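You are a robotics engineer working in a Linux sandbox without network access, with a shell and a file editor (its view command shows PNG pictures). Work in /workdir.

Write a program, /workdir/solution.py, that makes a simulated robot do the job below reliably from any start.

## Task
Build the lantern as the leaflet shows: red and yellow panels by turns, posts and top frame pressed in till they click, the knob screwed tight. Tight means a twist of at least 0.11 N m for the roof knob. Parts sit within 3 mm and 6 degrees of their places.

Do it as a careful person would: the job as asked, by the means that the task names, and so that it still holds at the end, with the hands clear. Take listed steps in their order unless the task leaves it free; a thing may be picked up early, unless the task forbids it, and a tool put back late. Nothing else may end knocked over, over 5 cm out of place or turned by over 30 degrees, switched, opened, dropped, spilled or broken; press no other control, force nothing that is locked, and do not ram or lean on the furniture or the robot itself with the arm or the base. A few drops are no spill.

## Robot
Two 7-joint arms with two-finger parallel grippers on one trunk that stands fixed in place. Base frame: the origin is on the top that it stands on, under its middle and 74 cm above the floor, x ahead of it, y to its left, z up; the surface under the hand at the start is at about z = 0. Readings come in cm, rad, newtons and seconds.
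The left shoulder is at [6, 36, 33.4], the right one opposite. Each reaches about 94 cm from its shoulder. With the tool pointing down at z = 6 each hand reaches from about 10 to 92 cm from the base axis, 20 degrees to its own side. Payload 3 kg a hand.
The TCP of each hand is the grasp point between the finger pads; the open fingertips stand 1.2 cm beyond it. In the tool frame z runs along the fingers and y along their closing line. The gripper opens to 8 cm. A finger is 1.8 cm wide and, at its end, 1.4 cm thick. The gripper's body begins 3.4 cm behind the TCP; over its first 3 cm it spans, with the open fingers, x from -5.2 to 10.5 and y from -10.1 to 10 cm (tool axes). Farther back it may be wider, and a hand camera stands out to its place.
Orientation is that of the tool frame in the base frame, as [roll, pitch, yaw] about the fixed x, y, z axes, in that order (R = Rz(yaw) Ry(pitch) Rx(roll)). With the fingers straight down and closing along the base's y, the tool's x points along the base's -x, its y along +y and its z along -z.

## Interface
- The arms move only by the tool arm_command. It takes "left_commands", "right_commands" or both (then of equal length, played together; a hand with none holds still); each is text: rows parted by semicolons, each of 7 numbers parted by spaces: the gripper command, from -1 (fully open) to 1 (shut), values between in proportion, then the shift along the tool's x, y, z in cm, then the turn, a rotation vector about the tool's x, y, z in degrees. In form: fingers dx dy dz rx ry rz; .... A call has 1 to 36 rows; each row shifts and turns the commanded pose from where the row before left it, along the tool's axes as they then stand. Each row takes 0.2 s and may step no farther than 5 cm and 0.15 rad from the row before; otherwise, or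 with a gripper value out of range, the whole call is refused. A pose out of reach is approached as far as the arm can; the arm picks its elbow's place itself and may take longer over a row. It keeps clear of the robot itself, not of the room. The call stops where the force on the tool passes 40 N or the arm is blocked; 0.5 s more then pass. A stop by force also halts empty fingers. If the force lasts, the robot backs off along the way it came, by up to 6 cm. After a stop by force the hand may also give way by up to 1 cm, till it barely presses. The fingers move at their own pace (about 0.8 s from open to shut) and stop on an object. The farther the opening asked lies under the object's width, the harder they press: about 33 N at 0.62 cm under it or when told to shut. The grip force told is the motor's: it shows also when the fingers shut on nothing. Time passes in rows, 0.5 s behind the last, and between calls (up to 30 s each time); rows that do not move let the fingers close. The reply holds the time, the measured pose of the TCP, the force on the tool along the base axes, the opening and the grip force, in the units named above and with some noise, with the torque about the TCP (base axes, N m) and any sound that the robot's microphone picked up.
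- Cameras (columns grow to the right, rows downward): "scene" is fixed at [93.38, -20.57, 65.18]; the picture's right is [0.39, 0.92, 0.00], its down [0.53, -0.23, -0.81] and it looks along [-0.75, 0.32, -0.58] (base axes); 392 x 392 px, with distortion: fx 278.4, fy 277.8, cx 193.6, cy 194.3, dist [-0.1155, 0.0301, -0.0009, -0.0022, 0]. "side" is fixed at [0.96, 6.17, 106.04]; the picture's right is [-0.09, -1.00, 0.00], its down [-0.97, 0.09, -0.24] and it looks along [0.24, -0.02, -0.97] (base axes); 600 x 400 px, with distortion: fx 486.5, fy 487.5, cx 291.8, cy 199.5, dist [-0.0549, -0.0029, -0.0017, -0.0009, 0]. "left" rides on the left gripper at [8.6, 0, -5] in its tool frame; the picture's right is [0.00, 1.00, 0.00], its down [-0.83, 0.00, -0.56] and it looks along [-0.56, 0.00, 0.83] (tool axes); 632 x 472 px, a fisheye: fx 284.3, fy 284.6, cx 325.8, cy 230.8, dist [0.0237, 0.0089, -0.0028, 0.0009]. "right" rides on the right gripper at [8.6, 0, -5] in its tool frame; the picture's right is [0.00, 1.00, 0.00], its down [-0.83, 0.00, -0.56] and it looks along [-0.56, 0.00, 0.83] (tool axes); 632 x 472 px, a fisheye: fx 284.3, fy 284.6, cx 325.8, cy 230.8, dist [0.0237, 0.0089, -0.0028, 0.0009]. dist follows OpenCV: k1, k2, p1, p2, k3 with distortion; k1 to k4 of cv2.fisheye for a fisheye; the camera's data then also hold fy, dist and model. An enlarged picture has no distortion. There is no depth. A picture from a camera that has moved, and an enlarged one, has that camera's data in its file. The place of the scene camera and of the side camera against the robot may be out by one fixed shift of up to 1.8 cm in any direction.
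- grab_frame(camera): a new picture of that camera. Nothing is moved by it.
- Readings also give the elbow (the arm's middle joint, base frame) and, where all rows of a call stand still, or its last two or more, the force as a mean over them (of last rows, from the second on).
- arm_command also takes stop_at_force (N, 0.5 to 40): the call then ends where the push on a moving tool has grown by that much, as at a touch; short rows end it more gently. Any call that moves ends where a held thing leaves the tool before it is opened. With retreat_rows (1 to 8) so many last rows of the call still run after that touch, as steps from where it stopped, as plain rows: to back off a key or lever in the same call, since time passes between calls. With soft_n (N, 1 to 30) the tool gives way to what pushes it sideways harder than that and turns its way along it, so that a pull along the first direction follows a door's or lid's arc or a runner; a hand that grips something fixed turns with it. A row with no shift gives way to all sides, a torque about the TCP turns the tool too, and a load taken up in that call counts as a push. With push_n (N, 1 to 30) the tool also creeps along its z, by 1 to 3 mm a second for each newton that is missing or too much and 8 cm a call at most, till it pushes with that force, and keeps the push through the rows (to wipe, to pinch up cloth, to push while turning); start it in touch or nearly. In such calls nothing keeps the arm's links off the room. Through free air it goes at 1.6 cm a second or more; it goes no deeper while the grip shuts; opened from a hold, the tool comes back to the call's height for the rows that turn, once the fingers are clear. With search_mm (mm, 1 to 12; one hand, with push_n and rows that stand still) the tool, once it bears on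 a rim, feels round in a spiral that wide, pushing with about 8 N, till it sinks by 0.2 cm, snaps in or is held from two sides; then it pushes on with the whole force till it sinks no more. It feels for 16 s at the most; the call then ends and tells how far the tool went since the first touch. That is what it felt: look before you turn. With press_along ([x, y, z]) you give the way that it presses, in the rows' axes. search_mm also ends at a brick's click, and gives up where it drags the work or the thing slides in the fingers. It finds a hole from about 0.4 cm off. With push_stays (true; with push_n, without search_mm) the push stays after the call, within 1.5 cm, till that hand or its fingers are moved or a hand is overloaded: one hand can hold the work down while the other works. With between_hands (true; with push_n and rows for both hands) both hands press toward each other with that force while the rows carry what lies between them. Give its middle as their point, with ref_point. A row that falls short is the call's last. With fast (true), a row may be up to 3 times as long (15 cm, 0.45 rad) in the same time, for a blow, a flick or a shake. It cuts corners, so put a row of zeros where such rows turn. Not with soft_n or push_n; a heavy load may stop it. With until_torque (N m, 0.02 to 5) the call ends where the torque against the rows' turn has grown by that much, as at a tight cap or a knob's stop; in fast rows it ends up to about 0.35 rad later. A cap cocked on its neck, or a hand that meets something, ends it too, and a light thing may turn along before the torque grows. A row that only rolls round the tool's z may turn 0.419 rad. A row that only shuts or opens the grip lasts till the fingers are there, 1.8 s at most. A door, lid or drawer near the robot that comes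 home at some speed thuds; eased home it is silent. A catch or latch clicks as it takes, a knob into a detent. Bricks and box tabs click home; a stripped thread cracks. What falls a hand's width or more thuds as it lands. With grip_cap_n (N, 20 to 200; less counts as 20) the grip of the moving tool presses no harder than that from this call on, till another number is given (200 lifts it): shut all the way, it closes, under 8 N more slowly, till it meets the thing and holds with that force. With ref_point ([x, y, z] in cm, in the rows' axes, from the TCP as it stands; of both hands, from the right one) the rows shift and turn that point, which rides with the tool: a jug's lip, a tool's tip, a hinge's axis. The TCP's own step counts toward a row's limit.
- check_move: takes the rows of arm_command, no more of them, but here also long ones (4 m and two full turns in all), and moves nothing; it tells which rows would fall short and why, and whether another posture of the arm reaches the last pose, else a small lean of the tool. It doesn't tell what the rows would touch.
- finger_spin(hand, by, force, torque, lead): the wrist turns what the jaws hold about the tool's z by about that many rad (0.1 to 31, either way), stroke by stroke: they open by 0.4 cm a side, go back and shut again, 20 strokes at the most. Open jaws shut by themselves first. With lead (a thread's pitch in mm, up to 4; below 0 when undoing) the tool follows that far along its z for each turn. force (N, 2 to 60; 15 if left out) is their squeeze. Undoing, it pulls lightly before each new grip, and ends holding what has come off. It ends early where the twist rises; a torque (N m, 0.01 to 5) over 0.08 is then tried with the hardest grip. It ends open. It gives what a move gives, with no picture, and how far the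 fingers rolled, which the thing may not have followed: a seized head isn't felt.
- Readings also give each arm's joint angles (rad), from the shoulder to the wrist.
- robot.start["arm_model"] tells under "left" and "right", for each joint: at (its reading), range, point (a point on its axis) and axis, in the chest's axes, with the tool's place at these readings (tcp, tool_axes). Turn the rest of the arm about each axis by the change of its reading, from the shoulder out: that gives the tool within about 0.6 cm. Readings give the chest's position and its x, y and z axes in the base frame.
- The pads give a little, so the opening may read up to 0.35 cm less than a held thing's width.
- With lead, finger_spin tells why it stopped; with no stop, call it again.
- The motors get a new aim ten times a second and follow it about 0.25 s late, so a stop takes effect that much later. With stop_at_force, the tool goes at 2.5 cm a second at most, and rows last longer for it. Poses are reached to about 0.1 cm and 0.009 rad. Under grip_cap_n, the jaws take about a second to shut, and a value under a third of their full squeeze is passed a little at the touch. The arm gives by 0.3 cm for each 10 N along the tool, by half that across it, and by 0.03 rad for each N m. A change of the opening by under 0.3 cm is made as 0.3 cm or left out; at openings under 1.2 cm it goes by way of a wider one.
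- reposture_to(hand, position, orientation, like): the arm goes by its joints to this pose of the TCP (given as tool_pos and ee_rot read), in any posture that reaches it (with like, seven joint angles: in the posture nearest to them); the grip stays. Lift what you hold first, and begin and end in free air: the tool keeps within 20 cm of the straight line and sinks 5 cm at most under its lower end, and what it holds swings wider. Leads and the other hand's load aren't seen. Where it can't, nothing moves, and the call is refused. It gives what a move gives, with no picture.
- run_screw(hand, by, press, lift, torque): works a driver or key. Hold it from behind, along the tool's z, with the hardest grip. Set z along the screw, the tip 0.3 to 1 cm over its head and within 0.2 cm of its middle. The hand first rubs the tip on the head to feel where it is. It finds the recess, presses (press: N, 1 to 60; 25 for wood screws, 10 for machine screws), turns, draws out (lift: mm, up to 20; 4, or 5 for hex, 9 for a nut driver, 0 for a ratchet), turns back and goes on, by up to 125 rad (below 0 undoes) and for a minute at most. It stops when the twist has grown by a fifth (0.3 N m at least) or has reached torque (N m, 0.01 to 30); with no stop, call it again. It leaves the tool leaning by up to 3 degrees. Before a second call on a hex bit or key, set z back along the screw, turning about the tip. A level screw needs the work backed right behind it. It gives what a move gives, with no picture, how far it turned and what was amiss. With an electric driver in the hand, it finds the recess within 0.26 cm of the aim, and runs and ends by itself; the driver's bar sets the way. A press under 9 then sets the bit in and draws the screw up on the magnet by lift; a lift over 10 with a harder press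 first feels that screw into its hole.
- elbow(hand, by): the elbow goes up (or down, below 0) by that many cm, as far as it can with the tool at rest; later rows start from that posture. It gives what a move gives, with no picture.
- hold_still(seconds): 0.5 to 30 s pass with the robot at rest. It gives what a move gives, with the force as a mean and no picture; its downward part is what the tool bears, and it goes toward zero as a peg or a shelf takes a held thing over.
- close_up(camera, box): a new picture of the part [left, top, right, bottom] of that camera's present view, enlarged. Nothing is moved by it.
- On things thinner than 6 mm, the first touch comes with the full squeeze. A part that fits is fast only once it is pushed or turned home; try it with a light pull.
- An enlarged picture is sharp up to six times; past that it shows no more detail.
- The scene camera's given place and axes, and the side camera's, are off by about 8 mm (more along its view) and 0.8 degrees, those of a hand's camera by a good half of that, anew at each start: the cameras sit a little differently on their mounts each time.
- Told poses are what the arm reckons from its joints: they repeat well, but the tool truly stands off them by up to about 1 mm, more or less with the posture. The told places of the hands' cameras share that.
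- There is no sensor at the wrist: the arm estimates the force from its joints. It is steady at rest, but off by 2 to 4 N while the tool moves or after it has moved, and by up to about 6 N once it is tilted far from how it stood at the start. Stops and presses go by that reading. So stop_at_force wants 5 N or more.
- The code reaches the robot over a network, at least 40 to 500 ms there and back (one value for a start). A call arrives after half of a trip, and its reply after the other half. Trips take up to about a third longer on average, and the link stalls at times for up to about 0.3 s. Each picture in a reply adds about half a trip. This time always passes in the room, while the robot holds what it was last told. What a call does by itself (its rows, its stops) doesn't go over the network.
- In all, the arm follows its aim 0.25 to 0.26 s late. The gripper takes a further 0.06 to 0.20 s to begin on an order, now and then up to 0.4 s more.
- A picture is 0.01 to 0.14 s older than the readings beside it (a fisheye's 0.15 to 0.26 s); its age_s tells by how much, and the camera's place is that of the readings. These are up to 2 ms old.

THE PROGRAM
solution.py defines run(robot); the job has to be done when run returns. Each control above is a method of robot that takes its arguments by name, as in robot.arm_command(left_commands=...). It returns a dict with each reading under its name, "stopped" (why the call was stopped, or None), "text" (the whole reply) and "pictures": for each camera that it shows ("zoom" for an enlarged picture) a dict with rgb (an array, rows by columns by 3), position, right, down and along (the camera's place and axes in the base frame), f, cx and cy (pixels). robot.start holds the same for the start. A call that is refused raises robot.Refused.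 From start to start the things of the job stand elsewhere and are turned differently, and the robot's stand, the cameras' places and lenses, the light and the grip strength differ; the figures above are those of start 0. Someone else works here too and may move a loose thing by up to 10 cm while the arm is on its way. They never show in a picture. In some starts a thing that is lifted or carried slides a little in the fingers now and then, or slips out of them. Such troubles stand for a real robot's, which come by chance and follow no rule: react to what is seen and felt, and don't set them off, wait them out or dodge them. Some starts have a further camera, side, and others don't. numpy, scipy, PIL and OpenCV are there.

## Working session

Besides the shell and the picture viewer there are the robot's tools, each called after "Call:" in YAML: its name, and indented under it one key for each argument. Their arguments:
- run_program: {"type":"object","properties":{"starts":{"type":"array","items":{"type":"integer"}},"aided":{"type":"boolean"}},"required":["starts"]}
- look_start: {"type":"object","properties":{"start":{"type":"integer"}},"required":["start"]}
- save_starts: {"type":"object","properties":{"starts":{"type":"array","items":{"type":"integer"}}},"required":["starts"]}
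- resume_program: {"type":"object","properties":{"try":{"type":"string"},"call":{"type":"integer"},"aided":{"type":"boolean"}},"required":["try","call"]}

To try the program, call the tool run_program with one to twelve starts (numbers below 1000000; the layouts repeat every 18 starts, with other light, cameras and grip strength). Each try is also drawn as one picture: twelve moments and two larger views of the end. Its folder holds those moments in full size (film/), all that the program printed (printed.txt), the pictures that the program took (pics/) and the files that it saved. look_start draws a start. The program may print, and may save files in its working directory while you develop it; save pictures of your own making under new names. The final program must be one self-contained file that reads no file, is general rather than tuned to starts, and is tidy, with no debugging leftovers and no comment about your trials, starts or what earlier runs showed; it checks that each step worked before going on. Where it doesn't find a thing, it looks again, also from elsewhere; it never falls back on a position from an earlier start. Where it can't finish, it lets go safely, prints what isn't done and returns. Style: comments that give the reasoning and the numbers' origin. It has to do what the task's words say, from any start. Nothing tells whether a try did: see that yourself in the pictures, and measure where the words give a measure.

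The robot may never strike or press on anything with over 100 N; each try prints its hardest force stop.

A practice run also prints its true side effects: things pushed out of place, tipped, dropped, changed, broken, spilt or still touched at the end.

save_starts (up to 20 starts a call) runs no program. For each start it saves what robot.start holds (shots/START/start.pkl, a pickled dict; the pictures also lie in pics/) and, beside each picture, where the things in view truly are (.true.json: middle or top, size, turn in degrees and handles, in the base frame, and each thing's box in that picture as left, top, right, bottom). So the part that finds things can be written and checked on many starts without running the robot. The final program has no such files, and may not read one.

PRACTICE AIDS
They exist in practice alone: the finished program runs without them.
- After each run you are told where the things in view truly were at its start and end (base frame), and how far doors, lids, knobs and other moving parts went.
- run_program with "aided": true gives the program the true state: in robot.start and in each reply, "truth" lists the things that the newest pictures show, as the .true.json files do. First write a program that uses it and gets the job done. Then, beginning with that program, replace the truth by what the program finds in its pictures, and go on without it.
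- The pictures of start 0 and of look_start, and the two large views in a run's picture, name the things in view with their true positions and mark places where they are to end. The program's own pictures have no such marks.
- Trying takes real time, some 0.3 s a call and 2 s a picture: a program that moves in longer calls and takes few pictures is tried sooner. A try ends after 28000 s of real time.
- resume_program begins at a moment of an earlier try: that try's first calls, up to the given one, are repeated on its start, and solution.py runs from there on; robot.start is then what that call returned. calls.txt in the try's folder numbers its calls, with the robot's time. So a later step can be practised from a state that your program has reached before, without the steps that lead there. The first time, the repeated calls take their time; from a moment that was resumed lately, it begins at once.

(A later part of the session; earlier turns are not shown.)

```bash
cd /workdir; cat src/3_kinds.py; cat src/4_finding.py
```

```text
# ------------------------------------------------------------------------------------------------
# The things on the table. All sizes were measured in enlarged pictures. Each thing's frame has its
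# origin in the middle of its foot, z up, and x through a corner or along the width.
# ------------------------------------------------------------------------------------------------

def band(radius, low, high, eye, contrast):
    """The two borders of a painted band round a cylinder, on the side that faces the eye."""
    facing = circle(1, 0, 24) @ unit(eye * [1, 1, 0]) > 0.4
    return joined([chosen(ring(radius, height, contrast, 24)._replace(across=np.tile(way * UP, (24, 1))), facing)
                   for height, way in ((low, -1), (high, 1))])


def discs(radii, height, size):
    """Rings of spheres that fill a flat round body."""
    return np.vstack([balls(circle(r, height, max(1, int(4.5 * r / size))), size) for r in radii])


def column(radius, low, high):
    return balls(lattice([0], [0], np.linspace(low, high, 2 + int((high - low) / radius))), radius)


def rectangle(half_x, half_y, height, count):
    run = np.linspace(-1, 1, count)
    return np.vstack([lattice(run * half_x, [-half_y, half_y], [height]),
                      lattice([-half_x, half_x], run * half_y, [height])])


def lying(axis_height, slope=0.0):
    """The rest pose of a round part on its side, its foot's middle at the given height."""
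    return shift(0, 0, axis_height) @ turn("y", 90 + slope)


def upside_down(height):
    return shift(0, 0, height) @ turn("y", 180)


STANDING = np.eye(4)
ALL_ROUND = tuple(range(0, 360, 15))

# A place to take a part: a frame on it with y along the closing line, the part's width there, the
# turns of that frame about the part's axis that are as good, and how much the grip is disliked.
Grip = namedtuple("Grip", "frame width spins cost")

# How a part goes home: how far it sinks from the first touch, the height above its seat from which
# it is aimed, the push (N), and whether it clicks.
Fitting = namedtuple("Fitting", "depth hover force clicks")


def grips(heights, width, spins=ALL_ROUND, cost=0.0):
    """The first height is the best; the others keep the hand farther from what is below."""
    return [Grip(shift(0, 0, height), width, spins, cost + 0.5 * k) for k, height in enumerate(heights)]


class Kind:
    """marks: (colour, +1 or -1, points) where a colour should or should not show.
    colours: all that it shows, so that no other thing is found in it.
    rests: the poses in which it can lie on a flat top. period: its symmetry about z (0: round).
    twins: turns that leave its colours where they are, so that only its edges tell them apart."""
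    colours = ("red", "brown", "gold", "amber", "straw")
    rests, twins = (STANDING,), ()
    period = 0
    signed = True       # whether its edges have a known bright side

    def outline(self, eye):
        raise NotImplementedError


class Tray(Kind):
    name, period = "tray", 180
    half, floor = (14.0, 14.25), 0.6
    marks = [("blue", 1, np.vstack([rectangle(13.5, 13.75, 0.9, 7), rectangle(11.5, 11.75, 0.6, 4)])),
             ("blue", -1, rectangle(14.7, 14.95, 0.9, 7))]
    spheres = balls(rectangle(13.8, 14.05, 1.15, 41), 0.4)


class Leaflet(Kind):
    """The board leans back at 57 degrees. Its frame lies under its top edge, x toward its back."""
    name, period = "leaflet", 360
    board = shift(-17.2) @ turn("y", -57)
    marks = [("pale", 1, apply(board, np.vstack([lattice([0.8, 30.7], np.linspace(-20, 20, 7), [0]),
                                                 lattice(np.linspace(3, 28, 5), [-20.3, 20.3], [0])]))),
             ("pale", -1, apply(board, np.vstack([lattice([-1.2], np.linspace(-20, 20, 9), [0]),
                                                  lattice([1, 4, 7], [-23, 23], [0])])))]
    spheres = balls(np.vstack([apply(board, lattice(np.linspace(1, 30.5, 15), np.linspace(-20, 20, 19), [-0.8])),
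                               lattice(np.arange(-15, 2, 2.2), np.linspace(-20, 20, 19), [-1.0])]), 1.5)


class Base(Kind):
    name, period, colours = "base", 60, ("brown", "amber")
    top = 2.4
    marks = [("brown", 1, np.vstack([circle(3.8, 2.4, 6), circle(7.2, 2.2, 6), circle(6.2, 2.2, 6, 30)])),
             ("brown", -1, np.vstack([circle(9.6, 0.6, 6), circle(8.4, 0.6, 6, 30)])),
             ("blue", -1, circle(3.2, 2.4, 6, 30))]
    spheres = discs([3.5, 5.4, 7.0], 1.2, 1.15)
    # The dark insides of the holes and slots begin below the 0.15 cm chamfers.
    openings = sixfold(moved_edges(shift(6), ring(0.41, 2.25, OFF_DARK, 12)),
                       *(moved_edges(turn("z", 30), line([5.196 + 0.18 * side, -1.9, 2.25],
                                                         [5.196 + 0.18 * side, 1.9, 2.25],
                                                         [side, 0, 0], OFF_DARK, 7)) for side in (-1, 1)))

    def outline(self, eye):
        return joined([self.openings, silhouette([(8.5, 0), (8.5, 1.1), (7.85, 1.11), (7.85, 2.3)], eye, OFF_WARM,
                                                 hexagon=True)])


class Holder(Kind):
    name, rests, twins = "candle holder", (STANDING, lying(2.25)), (upside_down(2.8),)
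    marks = [("gold", 1, np.vstack([circle(1.9, 2.5, 8), circle(1.9, 0.3, 8)])),
             ("gold", -1, np.vstack([circle(3.4, 1.4, 10)]))]
    spheres = np.vstack([discs([1.55], z, 0.7) for z in (0.7, 1.4, 2.1)])
    grips, fitting = grips([2.7, 3.1, 1.4, 0.1], 4.5), Fitting(1.2, 3.0, 20, False)

    def outline(self, eye):
        outside = silhouette([(2.15, 0), (2.25, 0.1), (2.25, 2.8)], eye, OFF_GOLD)
        return joined([outside, ring(1.89, 2.7, OFF_DARK, 30)]) if eye[2] > 4 else outside


class Candle(Kind):
    name, rests, signed = "candle", (STANDING, lying(1.8)), False
    # The body hardly differs from the table in colour, so the small flame has to give it away.
    marks = [("amber", 1, lattice([0], [0], [5.5, 5.9])),
             ("amber", -1, np.vstack([circle(1.4, 5.0, 8), circle(1.2, 1.0, 4)]))]
    spheres = np.vstack([discs([1.1], z, 0.7) for z in (0.7, 1.8, 3.0, 4.1)] + [column(0.45, 5.2, 6.6)])
    grips, fitting = grips([4.2, 4.7], 3.6), Fitting(2.5, 4.5, 20, False)

    def outline(self, eye):
        return silhouette([(1.7, 0), (1.8, 0.1), (1.8, 5.0)], eye, (-0.4, 0.2, 1.2))


class Post(Kind):
    name, rests, twins = "post", (STANDING, lying(0.6)), (upside_down(12.4),)
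    marks = [("red", 1, lattice([0], [0], np.linspace(2.6, 9.6, 8))),
             ("red", -1, np.vstack([circle(1.3, z, 4) for z in (3, 6, 9)])),
             ("red", -1, lattice([0], [0], [0.3, 11.9]))]
    spheres = np.vstack([column(0.6, 1.8, 10.6), column(0.4, 0.4, 1.0), column(0.3, 11.4, 11.8)])
    grips, fitting = grips([10.0, 10.6], 1.2), Fitting(1.2, 3.0, 22, True)      # it snaps at 13 to 15 N

    def outline(self, eye):
        whole = silhouette([(0.6, 1.2), (0.6, 11.2), (0.3, 11.21), (0.3, 11.85), (0.15, 12.1)], eye, OFF_RED)
        return joined([whole._replace(contrast=np.where(whole.points[:, 2:] > 11.205, OFF_GOLD, OFF_RED)),
                       band(0.62, 1.75, 2.1, eye, ONTO_RED), band(0.62, 10.25, 10.6, eye, ONTO_RED)])


class Panel(Kind):
    period = 180
    rests, twins = (STANDING, lying(0.15) @ turn("z", 90)), (upside_down(12.1),)
    spheres = balls(lattice(np.linspace(-1.85, 1.85, 6), [0], np.linspace(0.35, 10.65, 15)), 0.35)
    # Only a grip on its faces fits between the posts. It is aimed from above their tops.
    grips = grips([9.7, 10.3], 0.3, (0, 180)) + grips([10.3, 11.0], 4.4, (90, 270), 2.0)
    fitting = Fitting(1.2, 13.5, 12, False)

    def __init__(self, name, colour):
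        self.name = name
        self.marks = [(colour, 1, lattice([-1.4, 1.4], [0], np.linspace(2.2, 9.9, 6))),
                      (colour, -1, np.vstack([lattice([-2.6, 2.6], [0], [3, 6, 9]),
                                              lattice([-1, 1], [0], [0.6, 11.5])]))]

    def outline(self, eye):
        if abs(eye[1]) > 1.5:
            # The painted field in its dark rim shows the same whatever stands behind the panel.
            y, onto_rim = 0.15 * np.sign(eye[1]), (-0.8, -0.2, 0.0)
            return joined([line([x, y, 1.8], [x, y, 10.4], [np.sign(x), 0, 0], onto_rim, 20) for x in (-1.94, 1.94)]
                          + [line([-1.6, y, z], [1.6, y, z], way * UP, onto_rim, 10) for z, way in ((1.45, -1), (10.72, 1))])
        # Held by its faces, it shows the camera only the near side of its rim.
        x, off_rim = 2.2 * np.sign(eye[0]), (-0.3, 0.7, 0.3)
        return joined([part for way in (-1, 1) for part in (
            line([x, 0.15 * way, 0.3], [x, 0.15 * way, 10.7], [0, way, 0], off_rim, 18),
            line([x, -0.05, 5.5 + 5.5 * way], [x, 0.05, 5.5 + 5.5 * way], way * UP, off_rim, 10))])


class Frame(Kind):
    name, period, colours = "top frame", 60, ("brown", "gold", "amber")
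    marks = [("brown", 1, np.vstack([circle(6.9, 0.8, 6), circle(5.5, 0.8, 6, 30)])),
             ("brown", -1, np.vstack([circle(8.6, 0.6, 6), circle(7.6, 0.6, 6, 30)])),
             ("brown", -1, circle(3.1, 0.7, 6, 30))]
    spheres = np.vstack([balls(sixfold(*(line([r, 0, 0.6], [r * 0.58, r * 0.72, 0.6], UP, UP, 6) for r in (5.7, 6.9)),
                                       line([1.6, 0, 0.6], [4.8, 0, 0.6], UP, UP, 4)).points, 0.6),
                         column(1.1, 1.1, 2.2), column(0.3, 3.4, 6.5)])
    grips, fitting = grips([3.7], 2.2), Fitting(1.0, 3.0, 35, True)
    holes = sixfold(moved_edges(shift(6), ring(0.35, 1.2, OFF_DARK, 12)))

    def outline(self, eye):
        return joined([self.holes, silhouette([(7.6, 0), (7.6, 1.2)], eye, OFF_WARM, hexagon=True),
                       silhouette([(0.3, 3.6), (0.3, 6.8)], eye, OFF_GOLD)])


class Roof(Kind):
    name = "roof"
    marks = [("red", 1, np.vstack([circle(7.4, 0.6, 10), circle(4.0, 1.5, 6)])),
             ("red", -1, circle(9.6, 0.3, 12)),
             ("gold", 1, circle(0.9, 4.6, 4))]
    spheres = np.vstack([discs([r], z, size) for r, z, size in
                         ((8.0, 0.3, 0.5), (7.0, 0.2, 0.6), (5.8, 0.3, 0.7), (4.4, 0.6, 0.9), (2.6, 1.0, 1.3),
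                          (0.8, 2.6, 0.7), (0.8, 3.9, 0.7))])
    grips, fitting = grips([4.75], 3.0), Fitting(3.0, 7.0, 15, False)

    def outline(self, eye):
        return joined([silhouette([(8.6, 0), (8.6, 0.35)], eye, OFF_WARM), ring(0.35, 4.6, OFF_DARK, 16),
                       silhouette([(1.5, 3.2), (1.5, 4.6)], eye, (0.3, -1.0, 0.6))])      # gold on red


class Knob(Kind):
    name, rests = "knob", (STANDING, lying(1.28))
    profile = [(0.86, 0), (1.28, 0.3), (1.28, 1.6), (0.5, 2.33), (0.75, 2.75), (0.63, 3.23), (0.02, 3.8)]
    marks = [("gold", 1, np.vstack([circle(0.9, 0.5, 4), circle(0.9, 1.4, 4, 45), lattice([0], [0], [2.4, 2.8, 3.2])])),
             ("gold", -1, np.vstack([circle(2.1, 1.0, 6), circle(1.4, 3.0, 6), lattice([0], [0], [-0.8, 4.4])]))]
    spheres = np.vstack([discs([0.68], z, 0.6) for z in (0.6, 1.3)] + [column(0.7, 2.4, 3.0)])
    # A lying knob can also be taken from foot to tip, where its sides can't be reached.
    grips = grips([1.45, 1.9], 2.55) + [Grip(shift(0, 0, 1.9) @ turn("y", -90) @ turn("z", yaw), 3.8, (0,), 3.0)
                                        for yaw in (-90, 90)]
    fitting = Fitting(0.36, 2.5, 6, False)

    def outline(self, eye):
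        return silhouette(self.profile, eye, OFF_GOLD)


TRAY, LEAFLET, BASE, HOLDER, CANDLE, POST = Tray(), Leaflet(), Base(), Holder(), Candle(), Post()
RED, YELLOW = Panel("red panel", "red"), Panel("yellow panel", "straw")
FRAME, ROOF, KNOB = Frame(), Roof(), Knob()

# The parts in the leaflet's order, with their seats on the base. The knob's is where its thread starts.
HOLES = [turn("z", 60 * k) @ shift(6, 0, 1.2) for k in range(6)]
SLOTS = [turn("z", 30 + 60 * k) @ shift(5.196, 0, 1.2) @ turn("z", 90) for k in range(6)]
STEPS = [(HOLDER, [shift(0, 0, 1.2)]), (CANDLE, [shift(0, 0, 1.5)]), (POST, HOLES), (RED, SLOTS[0::2]),
         (YELLOW, SLOTS[1::2]), (FRAME, [shift(0, 0, 12.4)]), (ROOF, [shift(0, 0, 13.6)]),
         (KNOB, [shift(0, 0, 18.84)])]


class Upper(Kind):
    """A part whose foot is hidden up to some height."""

    def __init__(self, kind, height):
        self.kind, self.height, self.name, self.signed = kind, height, kind.name, kind.signed

    def outline(self, eye):
        whole = self.kind.outline(eye)
        return chosen(whole, whole.points[:, 2] >= self.height)


class Lantern(Kind):
    """The lantern as far as it is built; its parts are (kind, seat) pairs, the base first."""
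    name, period = "lantern", 60

    def __init__(self, parts=((BASE, STANDING),)):
        self.parts = parts
        self.spheres = np.vstack([moved_balls(seat, kind.spheres) for kind, seat in parts])
        self.colours = {colour for kind, _ in parts for colour in kind.colours}
        # Seen from above, the highest of the wide parts hides all under it.
        top, seat = [part for part in parts if part[0] in (BASE, FRAME, ROOF)][-1]
        self.marks = [(colour, sign, apply(seat, points)) for colour, sign, points in top.marks]
        self.shown = [(top, seat)]
        if top is BASE:
            # Against the red panels, only the posts' tops stand out.
            post = Upper(POST, 9.0) if parts[-1][0] in (RED, YELLOW) else POST
            self.shown += [(post, seat) for kind, seat in parts if kind is POST]

    def has(self, kind, seat):
        return any(other is kind and length(place[:3, 3] - seat[:3, 3]) < 1 for other, place in self.parts)

    def outline(self, eye):
        return joined([moved_edges(seat, kind.outline(apply(inverse(seat), eye[None])[0]))
                       for kind, seat in self.shown])

# ------------------------------------------------------------------------------------------------
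# Finding things by their colours
# ------------------------------------------------------------------------------------------------

def chroma(rgb):
    """Log ratios of red and blue to green, which light and shade leave alone."""
    return np.log(rgb[..., ::2] / rgb[..., 1:2])


def table_chroma(views):
    """The bare table's colour, against which a camera's colour cast is taken out. It is the
    commonest colour in front of the robot, at the table's height."""
    spots, found = lattice(np.arange(5, 60, 2), np.arange(-60, 61, 2), [0]), []
    for view in views:
        pixels = view.project(spots)
        found.append(chroma(sample(view.rgb, pixels[None])[0][view.usable(pixels)]))
    found = np.vstack(found)
    peers = [(length(found - colour) < 0.04).sum() * (colour[0] > colour[1]) for colour in found[::5]]
    typical = found[::5][np.argmax(peers)]
    return np.median(found[length(found - typical) < 0.08], axis=0)


def colour_maps(view, table):
    """For each colour a picture that runs from -1 (surely not) to 1 (surely it). The limits lie
    halfway between the measured colours of the parts, relative to the table's."""
    red, blue = np.moveaxis(chroma(view.rgb) - table.astype(np.float32), -1, 0)
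    cool = blue - red
    maps = {"blue": (cool - 0.42) / 0.12,
            "red": (red - 0.45) / 0.12,
            "brown": (0.13 - np.hypot(red - 0.25, blue + 0.16)) / 0.06,
            "gold": np.minimum(-blue - 0.33, 0.55 - red) / 0.1,
            "amber": (-blue - 0.14) / 0.08,
            "straw": (0.11 - np.hypot(red - 0.06, blue + 0.18)) / 0.05,
            "pale": np.minimum((cool - 0.05) / 0.04, (0.4 - cool) / 0.1)}
    rows, columns = np.indices(red.shape)
    usable = view.usable(np.dstack([columns, rows])) & ~covered(view, view.blockers)
    return {name: np.clip(value, -1, 1) * usable for name, value in maps.items()}


def covered(view, spheres):
    """The part of the picture that the spheres cover."""
    mask = np.zeros(view.rgb.shape[:2], np.uint8)
    rays = spheres[:, :3] - view.eye
    near = (unit(rays) @ view.pose[:3, 2] > 0.1) & (length(rays) > spheres[:, 3])
    radii = view.picture["f"] * (spheres[:, 3] + 0.4) / length(rays)
    for pixel, radius in zip(view.project(spheres[near, :3]), radii[near]):
        cv2.circle(mask, (int(pixel[0]), int(pixel[1])), int(1.1 * radius) + 1, 1, -1)
    return mask > 0


class Search:
    """Scores poses of one kind against the colours in some views.

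    Where a known thing covers the picture nothing speaks against a pose, since the thing may hide
    it; and nothing speaks for it either if that thing has the same colour."""

    def __init__(self, kind, views, known):
        self.kind, self.layers = kind, []
        for view in views:
            maps = {colour: view.colours[colour].copy() for colour, _, _ in kind.marks}
            for thing in known:
                if thing.kind is TRAY:
                    continue
                mask = covered(view, thing.spheres)
                for colour, image in maps.items():
                    image[mask] = 0 if colour in thing.kind.colours else np.maximum(image[mask], 0)
            self.layers.append((view, maps))

    def scores(self, poses):
        """About 1 for a pose that all views confirm; 0 or less where there is nothing."""
        poses, groups = poses.astype(np.float32), []
        for colour, sign, points in self.kind.marks:
            marks, total, weight = apply(poses, points), 0, 0.1
            for view, maps in self.layers:
                pixels = view.project(marks)
                value = sample(maps[colour], pixels)
                nearness = np.minimum(1, 40 / length(poses[:, :3, 3] - view.eye)) ** 2
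                total = total + nearness * sign * value.mean(1)
                weight = weight + nearness * (0.25 + 0.75 * (value != 0).mean(1))
            groups.append(total / weight)
        # Bare table meets every "should not", so the worst group of marks counts for half.
        return (np.min(groups, axis=0) + np.mean(groups, axis=0)) / 2

    def refine(self, poses, sigma, rounds=7):
        """The best pose near the given ones, by a random search that narrows, and its score."""
        for k in range(rounds):
            parents = poses[RANDOM.integers(len(poses), size=500)]
            steps = RANDOM.normal(size=(500, 6)) * sigma * 0.7 ** k
            children = parents.copy()
            children[:, :3, :3] = Rotation.from_rotvec(steps[:, 3:]).as_matrix() @ parents[:, :3, :3]
            pivot = self.kind.spheres[:, :3].mean(0)
            children[:, :3, 3] += steps[:, :3] + (parents - children)[:, :3, :3] @ pivot
            poses = np.vstack([poses, children])
            scores = self.scores(poses)
            poses = poses[np.argsort(-scores)[:10]]
        return poses[0], scores.max()

    def best(self, spots, rests, yaws=None):
        """Tries the rest poses at every spot and in every direction, and refines the best."""
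        size = np.ptp(self.kind.spheres[:, :2], axis=0).max()
        turned = []
        for rest in rests:
            period = self.kind.period if abs(rest[2, 2]) > 0.9 else 360
            middle = apply(rest, self.kind.spheres[:, :3]).mean(0)
            turned += [turn("z", yaw) @ shift(*-middle[:2]) @ rest
                       for yaw in yaws or np.arange(0, max(period, 1), 15)]
        seeds, values = [], []
        for pose in turned:
            poses = np.repeat(pose[None], len(spots), 0)
            poses[:, :3, 3] += spots
            scores = self.scores(poses)
            top = np.argsort(-scores)[:20]
            seeds += list(poses[top])
            values += list(scores[top])
        seeds = np.array(seeds)[np.argsort(values)[::-1][:20]]
        return self.refine(seeds, spread(0.4 + 0.03 * size, 0, 0, 8))


class Thing:
    def __init__(self, kind, pose, known=False):
        self.kind, self.pose = kind, pose
        self.known = known          # its pose is known well enough to choose a grip
        self.set_down = 0           # how often it has been set down for a new grip
        self.failed = []            # the arms and tool poses with which it went wrong

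    @property
    def spheres(self):
        return moved_balls(self.pose, self.kind.spheres)

    @property
    def middle(self):
        return self.spheres[:, :3].mean(0)

    def found_at(self, pose):
        """Of the upright poses that look alike, it takes the one that is turned the least."""
        if self.kind.period and pose[2, 2] > 0.9:
            turned = heading(pose[:3, 0]) - heading(self.pose[:3, 0])
            pose = pose @ turn("z", wrapped(turned, self.kind.period) - turned)
        self.pose = pose


class Table:
    """What is known to stand on the table."""
    AREA = (-8, 70), (-64, 64)      # as far as the arms can work

    def __init__(self):
        self.things, self.lantern = [], None
        self.stands = {POST: [], RED: [], YELLOW: []}     # the trays' sockets and slots

    def of(self, kind):
        return [thing for thing in self.things if thing.kind is kind]

    def spheres(self, *without):
        return np.vstack([NO_BALLS] + [thing.spheres for thing in self.things if thing not in without])

    def floor(self, points):
        """The height of the top under each point: a tray's floor or the table."""
        heights = np.zeros(len(points))
        for tray in self.of(TRAY):
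            heights[np.all(np.abs(apply(inverse(tray.pose), points)[:, :2]) < TRAY.half, 1)] = TRAY.floor
        return heights

    def spots(self, xs, ys, step):
        points = lattice(np.arange(*xs, step), np.arange(*ys, step), [0])
        return points + self.floor(points)[:, None] * UP

    def search(self, kind, views, *without):
        return Search(kind, views, [thing for thing in self.things if thing not in without])

    def find(self, kind, views, area=AREA, rests=None, yaws=None, without=()):
        """The likeliest pose of a thing of this kind, and its score."""
        step = np.clip(np.ptp(kind.marks[0][2], axis=0).max() / 7, 0.5 if kind is CANDLE else 0.9, 2.5)
        spots = self.spots(*area, step) * [1, 1, kind is not TRAY]
        return self.search(kind, views, *without).best(spots, rests or kind.rests, yaws)

    def read_racks(self, views):
        """Each tray has a row of six places, 4.2 cm apart, along one of its long sides."""
        def rows(offset):
            return [np.array([tray.pose @ shift(4.2 * (k - 2.5), side * offset, TRAY.floor) @ turn("z", 90)
                              for k in range(6)]) for tray in self.of(TRAY) for side in (-1, 1)]

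        search = self.search(POST, views)
        sockets = max(rows(10.75), key=lambda row: search.scores(row).sum())
        self.things += [Thing(POST, pose, known=True) for pose in sockets]
        searches = self.search(RED, views), self.search(YELLOW, views)
        slots = max(rows(9.75), key=lambda row: np.maximum(*(s.scores(row) for s in searches)).sum())
        # Only a panel's top shows past its neighbours, and only where it is seen from the side.
        votes, tops = np.zeros(6), apply(slots, lattice([-1.4, -0.7, 0.7, 1.4], [0], [8.5, 9.2, 9.9]))
        for view in views:
            sight = tops.mean(1) - view.eye
            facing = np.abs(unit(sight) @ slots[0][:3, 1]) * (40 / length(sight)) ** 2
            votes += facing * sample(view.colours["red"] - view.colours["straw"], view.project(tops)).mean(1)
        self.things += [Thing(RED if vote > np.median(votes) else YELLOW, pose, known=True)
                        for pose, vote in zip(slots, votes)]
        slots = list(slots)
        self.stands = {POST: list(sockets), RED: slots, YELLOW: slots}

    def is_stand(self, kind, pose):
        """Whether a part with this pose stands in a socket or slot of a tray."""
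        return pose[2, 2] > 0.97 and any(length(stand[:3, 3] - pose[:3, 3]) < 1.2 for stand in self.stands.get(kind, ()))

    def racked(self, thing):
        return self.is_stand(thing.kind, thing.pose)

    def remember_stand(self, thing):
        """A part measured in its rack shows exactly where that socket or slot is."""
        stands = self.stands[thing.kind]
        mouth = apply(thing.pose, 1.5 * UP[None])[0]
        nearest = np.argmin([length(stand[:3, 3] - mouth) for stand in stands])
        stands[nearest] = shift(*mouth[:2], thing.pose[2, 3]) @ turn("z", heading(thing.pose[:3, 0]))
```

```bash
cd /workdir; cat src/5_arm.py
```

```text
# ------------------------------------------------------------------------------------------------
# The hand's shape, and the arms
# ------------------------------------------------------------------------------------------------

OPEN = 8.0
SHOULDER_HEIGHT = 33.4
# The robot's fixed parts: the two arm pedestals with their shoulders, and the mast with its foot
# and bracket.
PEDESTALS = np.vstack([balls(lattice([6], [-36, 36], np.arange(3, 36, 4)), 8.0), balls(lattice([1], [-36, 36], [3, 8]), 8.0),
                       balls(lattice([6], [-36, 36], [SHOULDER_HEIGHT - 2]), 12.1)])
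MAST = np.vstack([balls(lattice([0], [0], [2, 3]), 5.6), balls(lattice([0], [0], [7]), 3.5),
                  balls(lattice(np.arange(-9, 3, 1.5), [-1.5, 1.5], [10]), 2.0),
                  balls(np.linspace([-2.4, 0, 12], [-9.3, 1.3, 60], 25), 3.0)])


def downward(yaw, pitch=0.0):
    """Fingers down and camera toward -x, then pitched so that the camera rises, then yawed."""
    return turn("z", yaw) @ turn("y", 180 + pitch)


def hand_boxes(width):
    """The hand as boxes in the tool frame: rows of middle and half size."""
    inner = width / 2
    spans = [(-1.7, 1.7, -10.2, 10.2, -5.0, -3.4), (-2.3, 2.3, -10.2, 10.2, -10.3, -5.0),      # palm
             (-5.2, -2.3, -1.7, 1.7, -8.5, -4.5), (2.3, 7.5, -1.5, 1.5, -10.3, -6.5),          # bracket
             (7.5, 11.0, -1.5, 1.5, -8.5, -4.4), (-4.4, 4.4, -4.4, 4.4, -18.0, -10.3)]         # camera, flange
    for near, far, low, high in ((0.0, 1.4, -0.9, 1.2), (0.1, 2.0, -2.0, -0.9), (0.3, 2.6, -3.4, -2.0)):
        spans += [(-0.9, 0.9, inner + near, inner + far, low, high),
                  (-0.9, 0.9, -inner - far, -inner - near, low, high)]
    spans = np.array(spans, np.float32)
    return (spans[:, ::2] + spans[:, 1::2]) / 2, (spans[:, 1::2] - spans[:, ::2]) / 2


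def finger_spheres(width):
    return np.array([[x, side * (width / 2 + out), z, 0.7] for side in (-1, 1) for x in (-0.35, 0.35)
                     for out, z in ((0.7, 0.6), (0.7, -0.3), (1.2, -1.2), (1.7, -2.1), (1.9, -3.0))])


def hand_gaps(tools, width, spheres):
    """For each tool pose the least distance from the hand to the spheres; at most 10."""
    gaps = np.full(len(tools), 10.0)
    for k in range(0, len(tools), 50):
        batch = tools[k:k + 50]
        near = spheres[(length(spheres[:, None, :3] - batch[:, :3, 3]).min(1) < 22 + spheres[:, 3])]
        if len(near):
            local = apply(inverse(batch), near[:, :3]).astype(np.float32)
            for middle, half in zip(*hand_boxes(width)):
                outside = np.maximum(np.abs(local - middle) - half, 0)
                gaps[k:k + 50] = np.minimum(gaps[k:k + 50], (np.sqrt(np.einsum("ijk,ijk->ij", outside, outside))
                                                             - near[:, 3]).min(1))
    return gaps


def lowest(tools, width):
    """The height of the hand's lowest point."""
    middles, halves = hand_boxes(width)
    return (apply(tools, middles)[..., 2] - np.abs(tools[:, 2, :3]) @ halves.T).min(1)


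def sphere_gap(these, those):
    if not len(these) or not len(those):
        return np.inf
    return (cdist(these[:, :3], those[:, :3]) - these[:, 3:] - those[:, 3]).min()


def raised(pose, height):
    return shift(0, 0, height) @ pose


def backed(tool, distance):
    """The tool pose drawn back, halfway between straight up and along its fingers."""
    return shift(*distance * unit(UP - tool[:3, 2])) @ tool


def rows_through(poses, fingers):
    """The command rows that lead through the poses."""
    steps = [step_between(np.eye(4), inverse(a) @ b) for a, b in zip(poses, poses[1:])]
    return [" ".join(f"{v:.4f}" for v in (fingers, *step[:3], *np.degrees(step[3:]))) for step in steps]


class Link:
    """The line to the robot. It keeps the newest readings and counts the clicks heard."""

    def __init__(self, robot):
        self.robot, self.readings, self.clicks = robot, dict(robot.start), 0

    def call(self, control, **arguments):
        reply = getattr(self.robot, control)(**arguments)
        self.readings.update(reply)
        self.count = getattr(self, "count", 0) + 1  #DEV
        if control != "check_move" and (reply["stopped"] or "heard" in reply["text"] or "reach" in reply["text"]): note("   !", self.count, control, [r[:110] for r in reply["text"].splitlines() if r.startswith(("stopped", "heard")) or "reach" in r])  #DEV
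        self.clicks += any(row.startswith("heard") and ("snap" in row or "click" in row)
                           for row in reply["text"].splitlines())
        return reply


class Arm:
    # Ranges (rad) of the joints that limit this job: shoulder lift, elbow, wrist pitch and roll.
    LIFT, ELBOW, PITCH, ROLL = 1.728, (0.105, 3.037), (-0.576, 3.124), (-3.648, 2.077)

    def __init__(self, link, name):
        self.link, self.name = link, name
        self.side = 1 if name == "left" else -1
        self.shoulder = np.array([6.0, 36.0 * self.side, SHOULDER_HEIGHT])
        self.fingers = -1.0
        self.mount, self.table = np.zeros(6), None
        self.lens = View(link.robot.start["pictures"][name], self.mount)
        self.camera = inverse(self.pose) @ self.lens.told

    def reading(self, name):
        return np.array(self.link.readings[f"{self.name}_{name}"], float)

    @property
    def pose(self):
        pose = shift(*self.reading("tool_pos"))
        pose[:3, :3] = Rotation.from_euler("xyz", self.reading("ee_rot")).as_matrix()
        return pose

    @property
    def width(self):
        return float(self.reading("gripper_width"))

    # ---- kinematics; the link lengths are those of robot.start["arm_model"]

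    @property
    def spheres(self):
        """The arm as it stands, from the shoulder to the palm."""
        flange = self.pose @ shift(0, 0, -20.7)
        wrist = flange @ turn("z", self.side * np.degrees(self.reading("joint angles")[6])) @ shift(8.8)
        bones = [self.shoulder, self.reading("elbow"), wrist[:3, 3], flange[:3, 3], apply(self.pose, -12 * UP[None])[0]]
        palm = apply(self.pose, np.vstack([lattice([0], [-8, -4, 0, 4, 8], [-6.5]), [[9, 0, -6.5], [0, 0, -2]]]))
        return np.vstack([balls(np.linspace(a, b, 6), 6.0) for a, b in zip(bones, bones[1:])] + [balls(palm, 3.0)])

    def postures(self, tools):
        """The easiest posture for each tool pose: its strain (infinite if there is none), the
        wrist's roll, and points along the wrist and forearm. With the roll given, the other joints
        follow in closed form, so all rolls are tried."""
        rolls = np.linspace(*self.ROLL, 67)[1:-1]
        wrists = tools[:, None] @ np.array([shift(0, 0, -20.7) @ turn("z", self.side * np.degrees(roll)) @ shift(8.8)
                                            for roll in rolls])
        axes, centres = wrists[..., :3, :3], wrists[..., :3, 3]
        x, y, z = np.einsum("nkij,nki->jnk", axes, self.shoulder - centres)
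        upper, fore = np.hypot(8.25, 31.6), np.hypot(8.25, 38.4)
        with np.errstate(invalid="ignore"):
            elbow = (np.arctan(8.25 / 31.6) + np.arctan(8.25 / 38.4)
                     + np.arccos((x * x + y * y + z * z - upper ** 2 - fore ** 2) / (2 * upper * fore)))
            out = 8.25 * (1 - np.cos(elbow)) + 31.6 * np.sin(elbow)
            back = -8.25 * np.sin(elbow) - 31.6 * np.cos(elbow) - 38.4
            twist = -np.arcsin(y / out)
        pitch = (np.arctan2(out * np.cos(twist), back) - np.arctan2(x, z) + 1.5) % (2 * np.pi) - 1.5
        across = 8.25 * np.cos(twist)
        local = np.stack([across * np.cos(pitch) + 38.4 * np.sin(pitch), -8.25 * np.sin(twist),
                          across * np.sin(pitch) - 38.4 * np.cos(pitch)], -1)
        elbows = centres + np.einsum("nkij,nkj->nki", axes, local)
        rise = (elbows[..., 2] - SHOULDER_HEIGHT) / upper
        spare = np.minimum.reduce([self.ELBOW[1] - elbow, elbow - 0.6, pitch - self.PITCH[0], self.PITCH[1] - pitch,
                                   np.broadcast_to(np.minimum(rolls - self.ROLL[0], self.ROLL[1] - rolls), x.shape),
                                   rise + 0.1])
        strain = 3 * np.clip(1 - spare / 0.4, 0, 1) ** 2 + 0.4 * twist ** 2 + 0.6 * (1 - rise)
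        strain = np.where(spare > 0, strain, np.inf)
        best = np.arange(len(tools)), np.argmin(strain, 1)
        wrist, flange = centres[best], apply(tools, -20.7 * UP[None])[:, 0]
        links = [flange, (flange + wrist) / 2] + [wrist + part * (elbows[best] - wrist) for part in (0, 0.15, 0.3, 0.5)]
        return strain[best], rolls[best[1]], np.nan_to_num(np.stack(links, 1))

    def attitude(self, pose, roll):
        """The pose as position, lean and yaw. The yaw counts on past a half turn as the wrist's roll
        does, so that going straight between two attitudes never crosses the roll's end stop."""
        axis = np.cross(-UP, pose[:3, 2])
        lean = unit(axis) * np.radians(angle_between(-UP, pose[:3, 2]))
        yaw = heading(Rotation.from_rotvec(-lean).apply(-pose[:3, 0]))
        expected = heading(pose[:3, 3] - self.shoulder) + self.side * np.degrees(roll)
        return np.r_[pose[:3, 3], lean, expected + wrapped(yaw - expected)]

    def swing(self, start, goal, roll=None):
        """Poses from start to goal, turning the way round that the wrist allows."""
        rolls = self.postures(np.array([start, goal]))[1]
        first, last = self.attitude(start, rolls[0] if roll is None else roll), self.attitude(goal, rolls[1])
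        steps = 1 + int(max(abs(last[6] - first[6]) / 40, np.degrees(length(last[3:6] - first[3:6])) / 25))
        return [nudged(downward(key[6]), key[:6]) for key in np.linspace(first, last, steps + 1)[1:]]

    # ---- moving

    def reaches(self, path):
        """Asks the robot, whose own reckoning of its joints and its body has the last word."""
        try:
            rows = ";".join(rows_through([self.pose, *path], self.fingers))
            return "fall short" not in self.link.call("check_move", **{f"{self.name}_commands": rows})["text"]
        except self.link.robot.Refused:
            return False

    def follow(self, path, **options):
        """Goes through the poses; returns why it ended early, or None. The rows start from the
        measured pose, so each move also takes out the error that the one before left."""
        rows = rows_through(subdivided([self.pose, *path], 4.5, 7.5), self.fingers)
        for k in range(0, len(rows), 36):
            reply = self.link.call("arm_command", **{f"{self.name}_commands": ";".join(rows[k:k + 36])}, **options)
            if reply["stopped"] or "out of reach" in reply["text"]:
                return reply["stopped"] or "out of reach"
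        return None

    def roll_room(self):
        """How far the wrist can still roll clockwise, in degrees, keeping 40 from its end stop."""
        roll = self.reading("joint angles")[6]
        return np.degrees(roll - self.ROLL[0] if self.side > 0 else self.ROLL[1] - roll) - 40

    def roll(self, degrees):
        """A pure roll may take rows three times as long as other turns."""
        count = 1 + int(abs(degrees) / 22)
        rows = [f"{self.fingers:.4f} 0 0 0 0 0 {degrees / count:.4f}"] * count
        self.link.call("arm_command", **{f"{self.name}_commands": ";".join(rows)})

    def is_at(self, pose):
        error = step_between(self.pose, pose)
        return length(error[:3]) < 1.5 and length(error[3:]) < 0.1

    def settle(self, pose, within=0.035):
        """Joint friction leaves a move up to 0.1 cm aside. That repeats when the hand comes down
        the same way again, so it can be taken out, and stays out as the hand goes on down."""
        for _ in range(4):
            error = step_between(self.pose, pose)
            note("    settle", error)  #DEV
            if length(error[:2]) < within and length(error[3:]) < 0.006:
                break
            self.follow([raised(pose, 1.0), pose])

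    def reposture(self, pose):
        try:
            self.link.call("reposture_to", hand=self.name, position=[float(v) for v in pose[:3, 3]],
                           orientation=[float(v) for v in Rotation.from_matrix(pose[:3, :3]).as_euler("xyz")])
        except self.link.robot.Refused:
            pass        # the caller sees that the arm hasn't arrived

    def rest(self):
        """A picture is up to 0.26 s older than its readings, so the arm must have come to rest."""
        self.link.call("hold_still", seconds=0.5)

    def set_width(self, width):
        self.fingers = 1 - width / 4
        self.follow([self.pose])

    # ---- looking

    def picture(self, reply, name, blockers):
        view = View(reply["pictures"][name], self.mount)
        self.link.pictures = getattr(self.link, "pictures", 0) + 1; view.number, view.truth, view.tool = self.link.pictures, reply.get("truth"), self.pose  #DEV
        view.blockers = np.vstack([moved_balls(self.pose, finger_spheres(self.width)), blockers])
        return view

    def glance(self, blockers=NO_BALLS):
        return self.picture(self.link.call("grab_frame", camera=self.name), self.name, blockers)

    def zoom(self, points, blockers=NO_BALLS):
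        """An enlarged picture that holds the points. It shows at most 50 px to the cm, as the
        models are true only to about 0.03 cm, and at most the sixfold size (a box of 105 px)."""
        local = apply(inverse(self.pose @ self.camera @ nudged(np.eye(4), self.mount)), points)
        pixels, size = self.lens.pixels(local), np.array(self.lens.rgb.shape[1::-1])
        low, high = np.clip(pixels.min(0), 0, size), np.clip(pixels.max(0), 0, size)
        finest = size[0] / 2 * self.lens.picture["f"] / length(local.mean(0)) / 50
        half = np.clip(max((high - low).max() / 2 + 15, finest), 53, 190)
        middle = np.clip((low + high) / 2, half, size - half)
        box = [int(v) for v in (*(middle - half), *(middle + half))]
        return self.picture(self.link.call("close_up", camera=self.name, box=box), "zoom", blockers)
```

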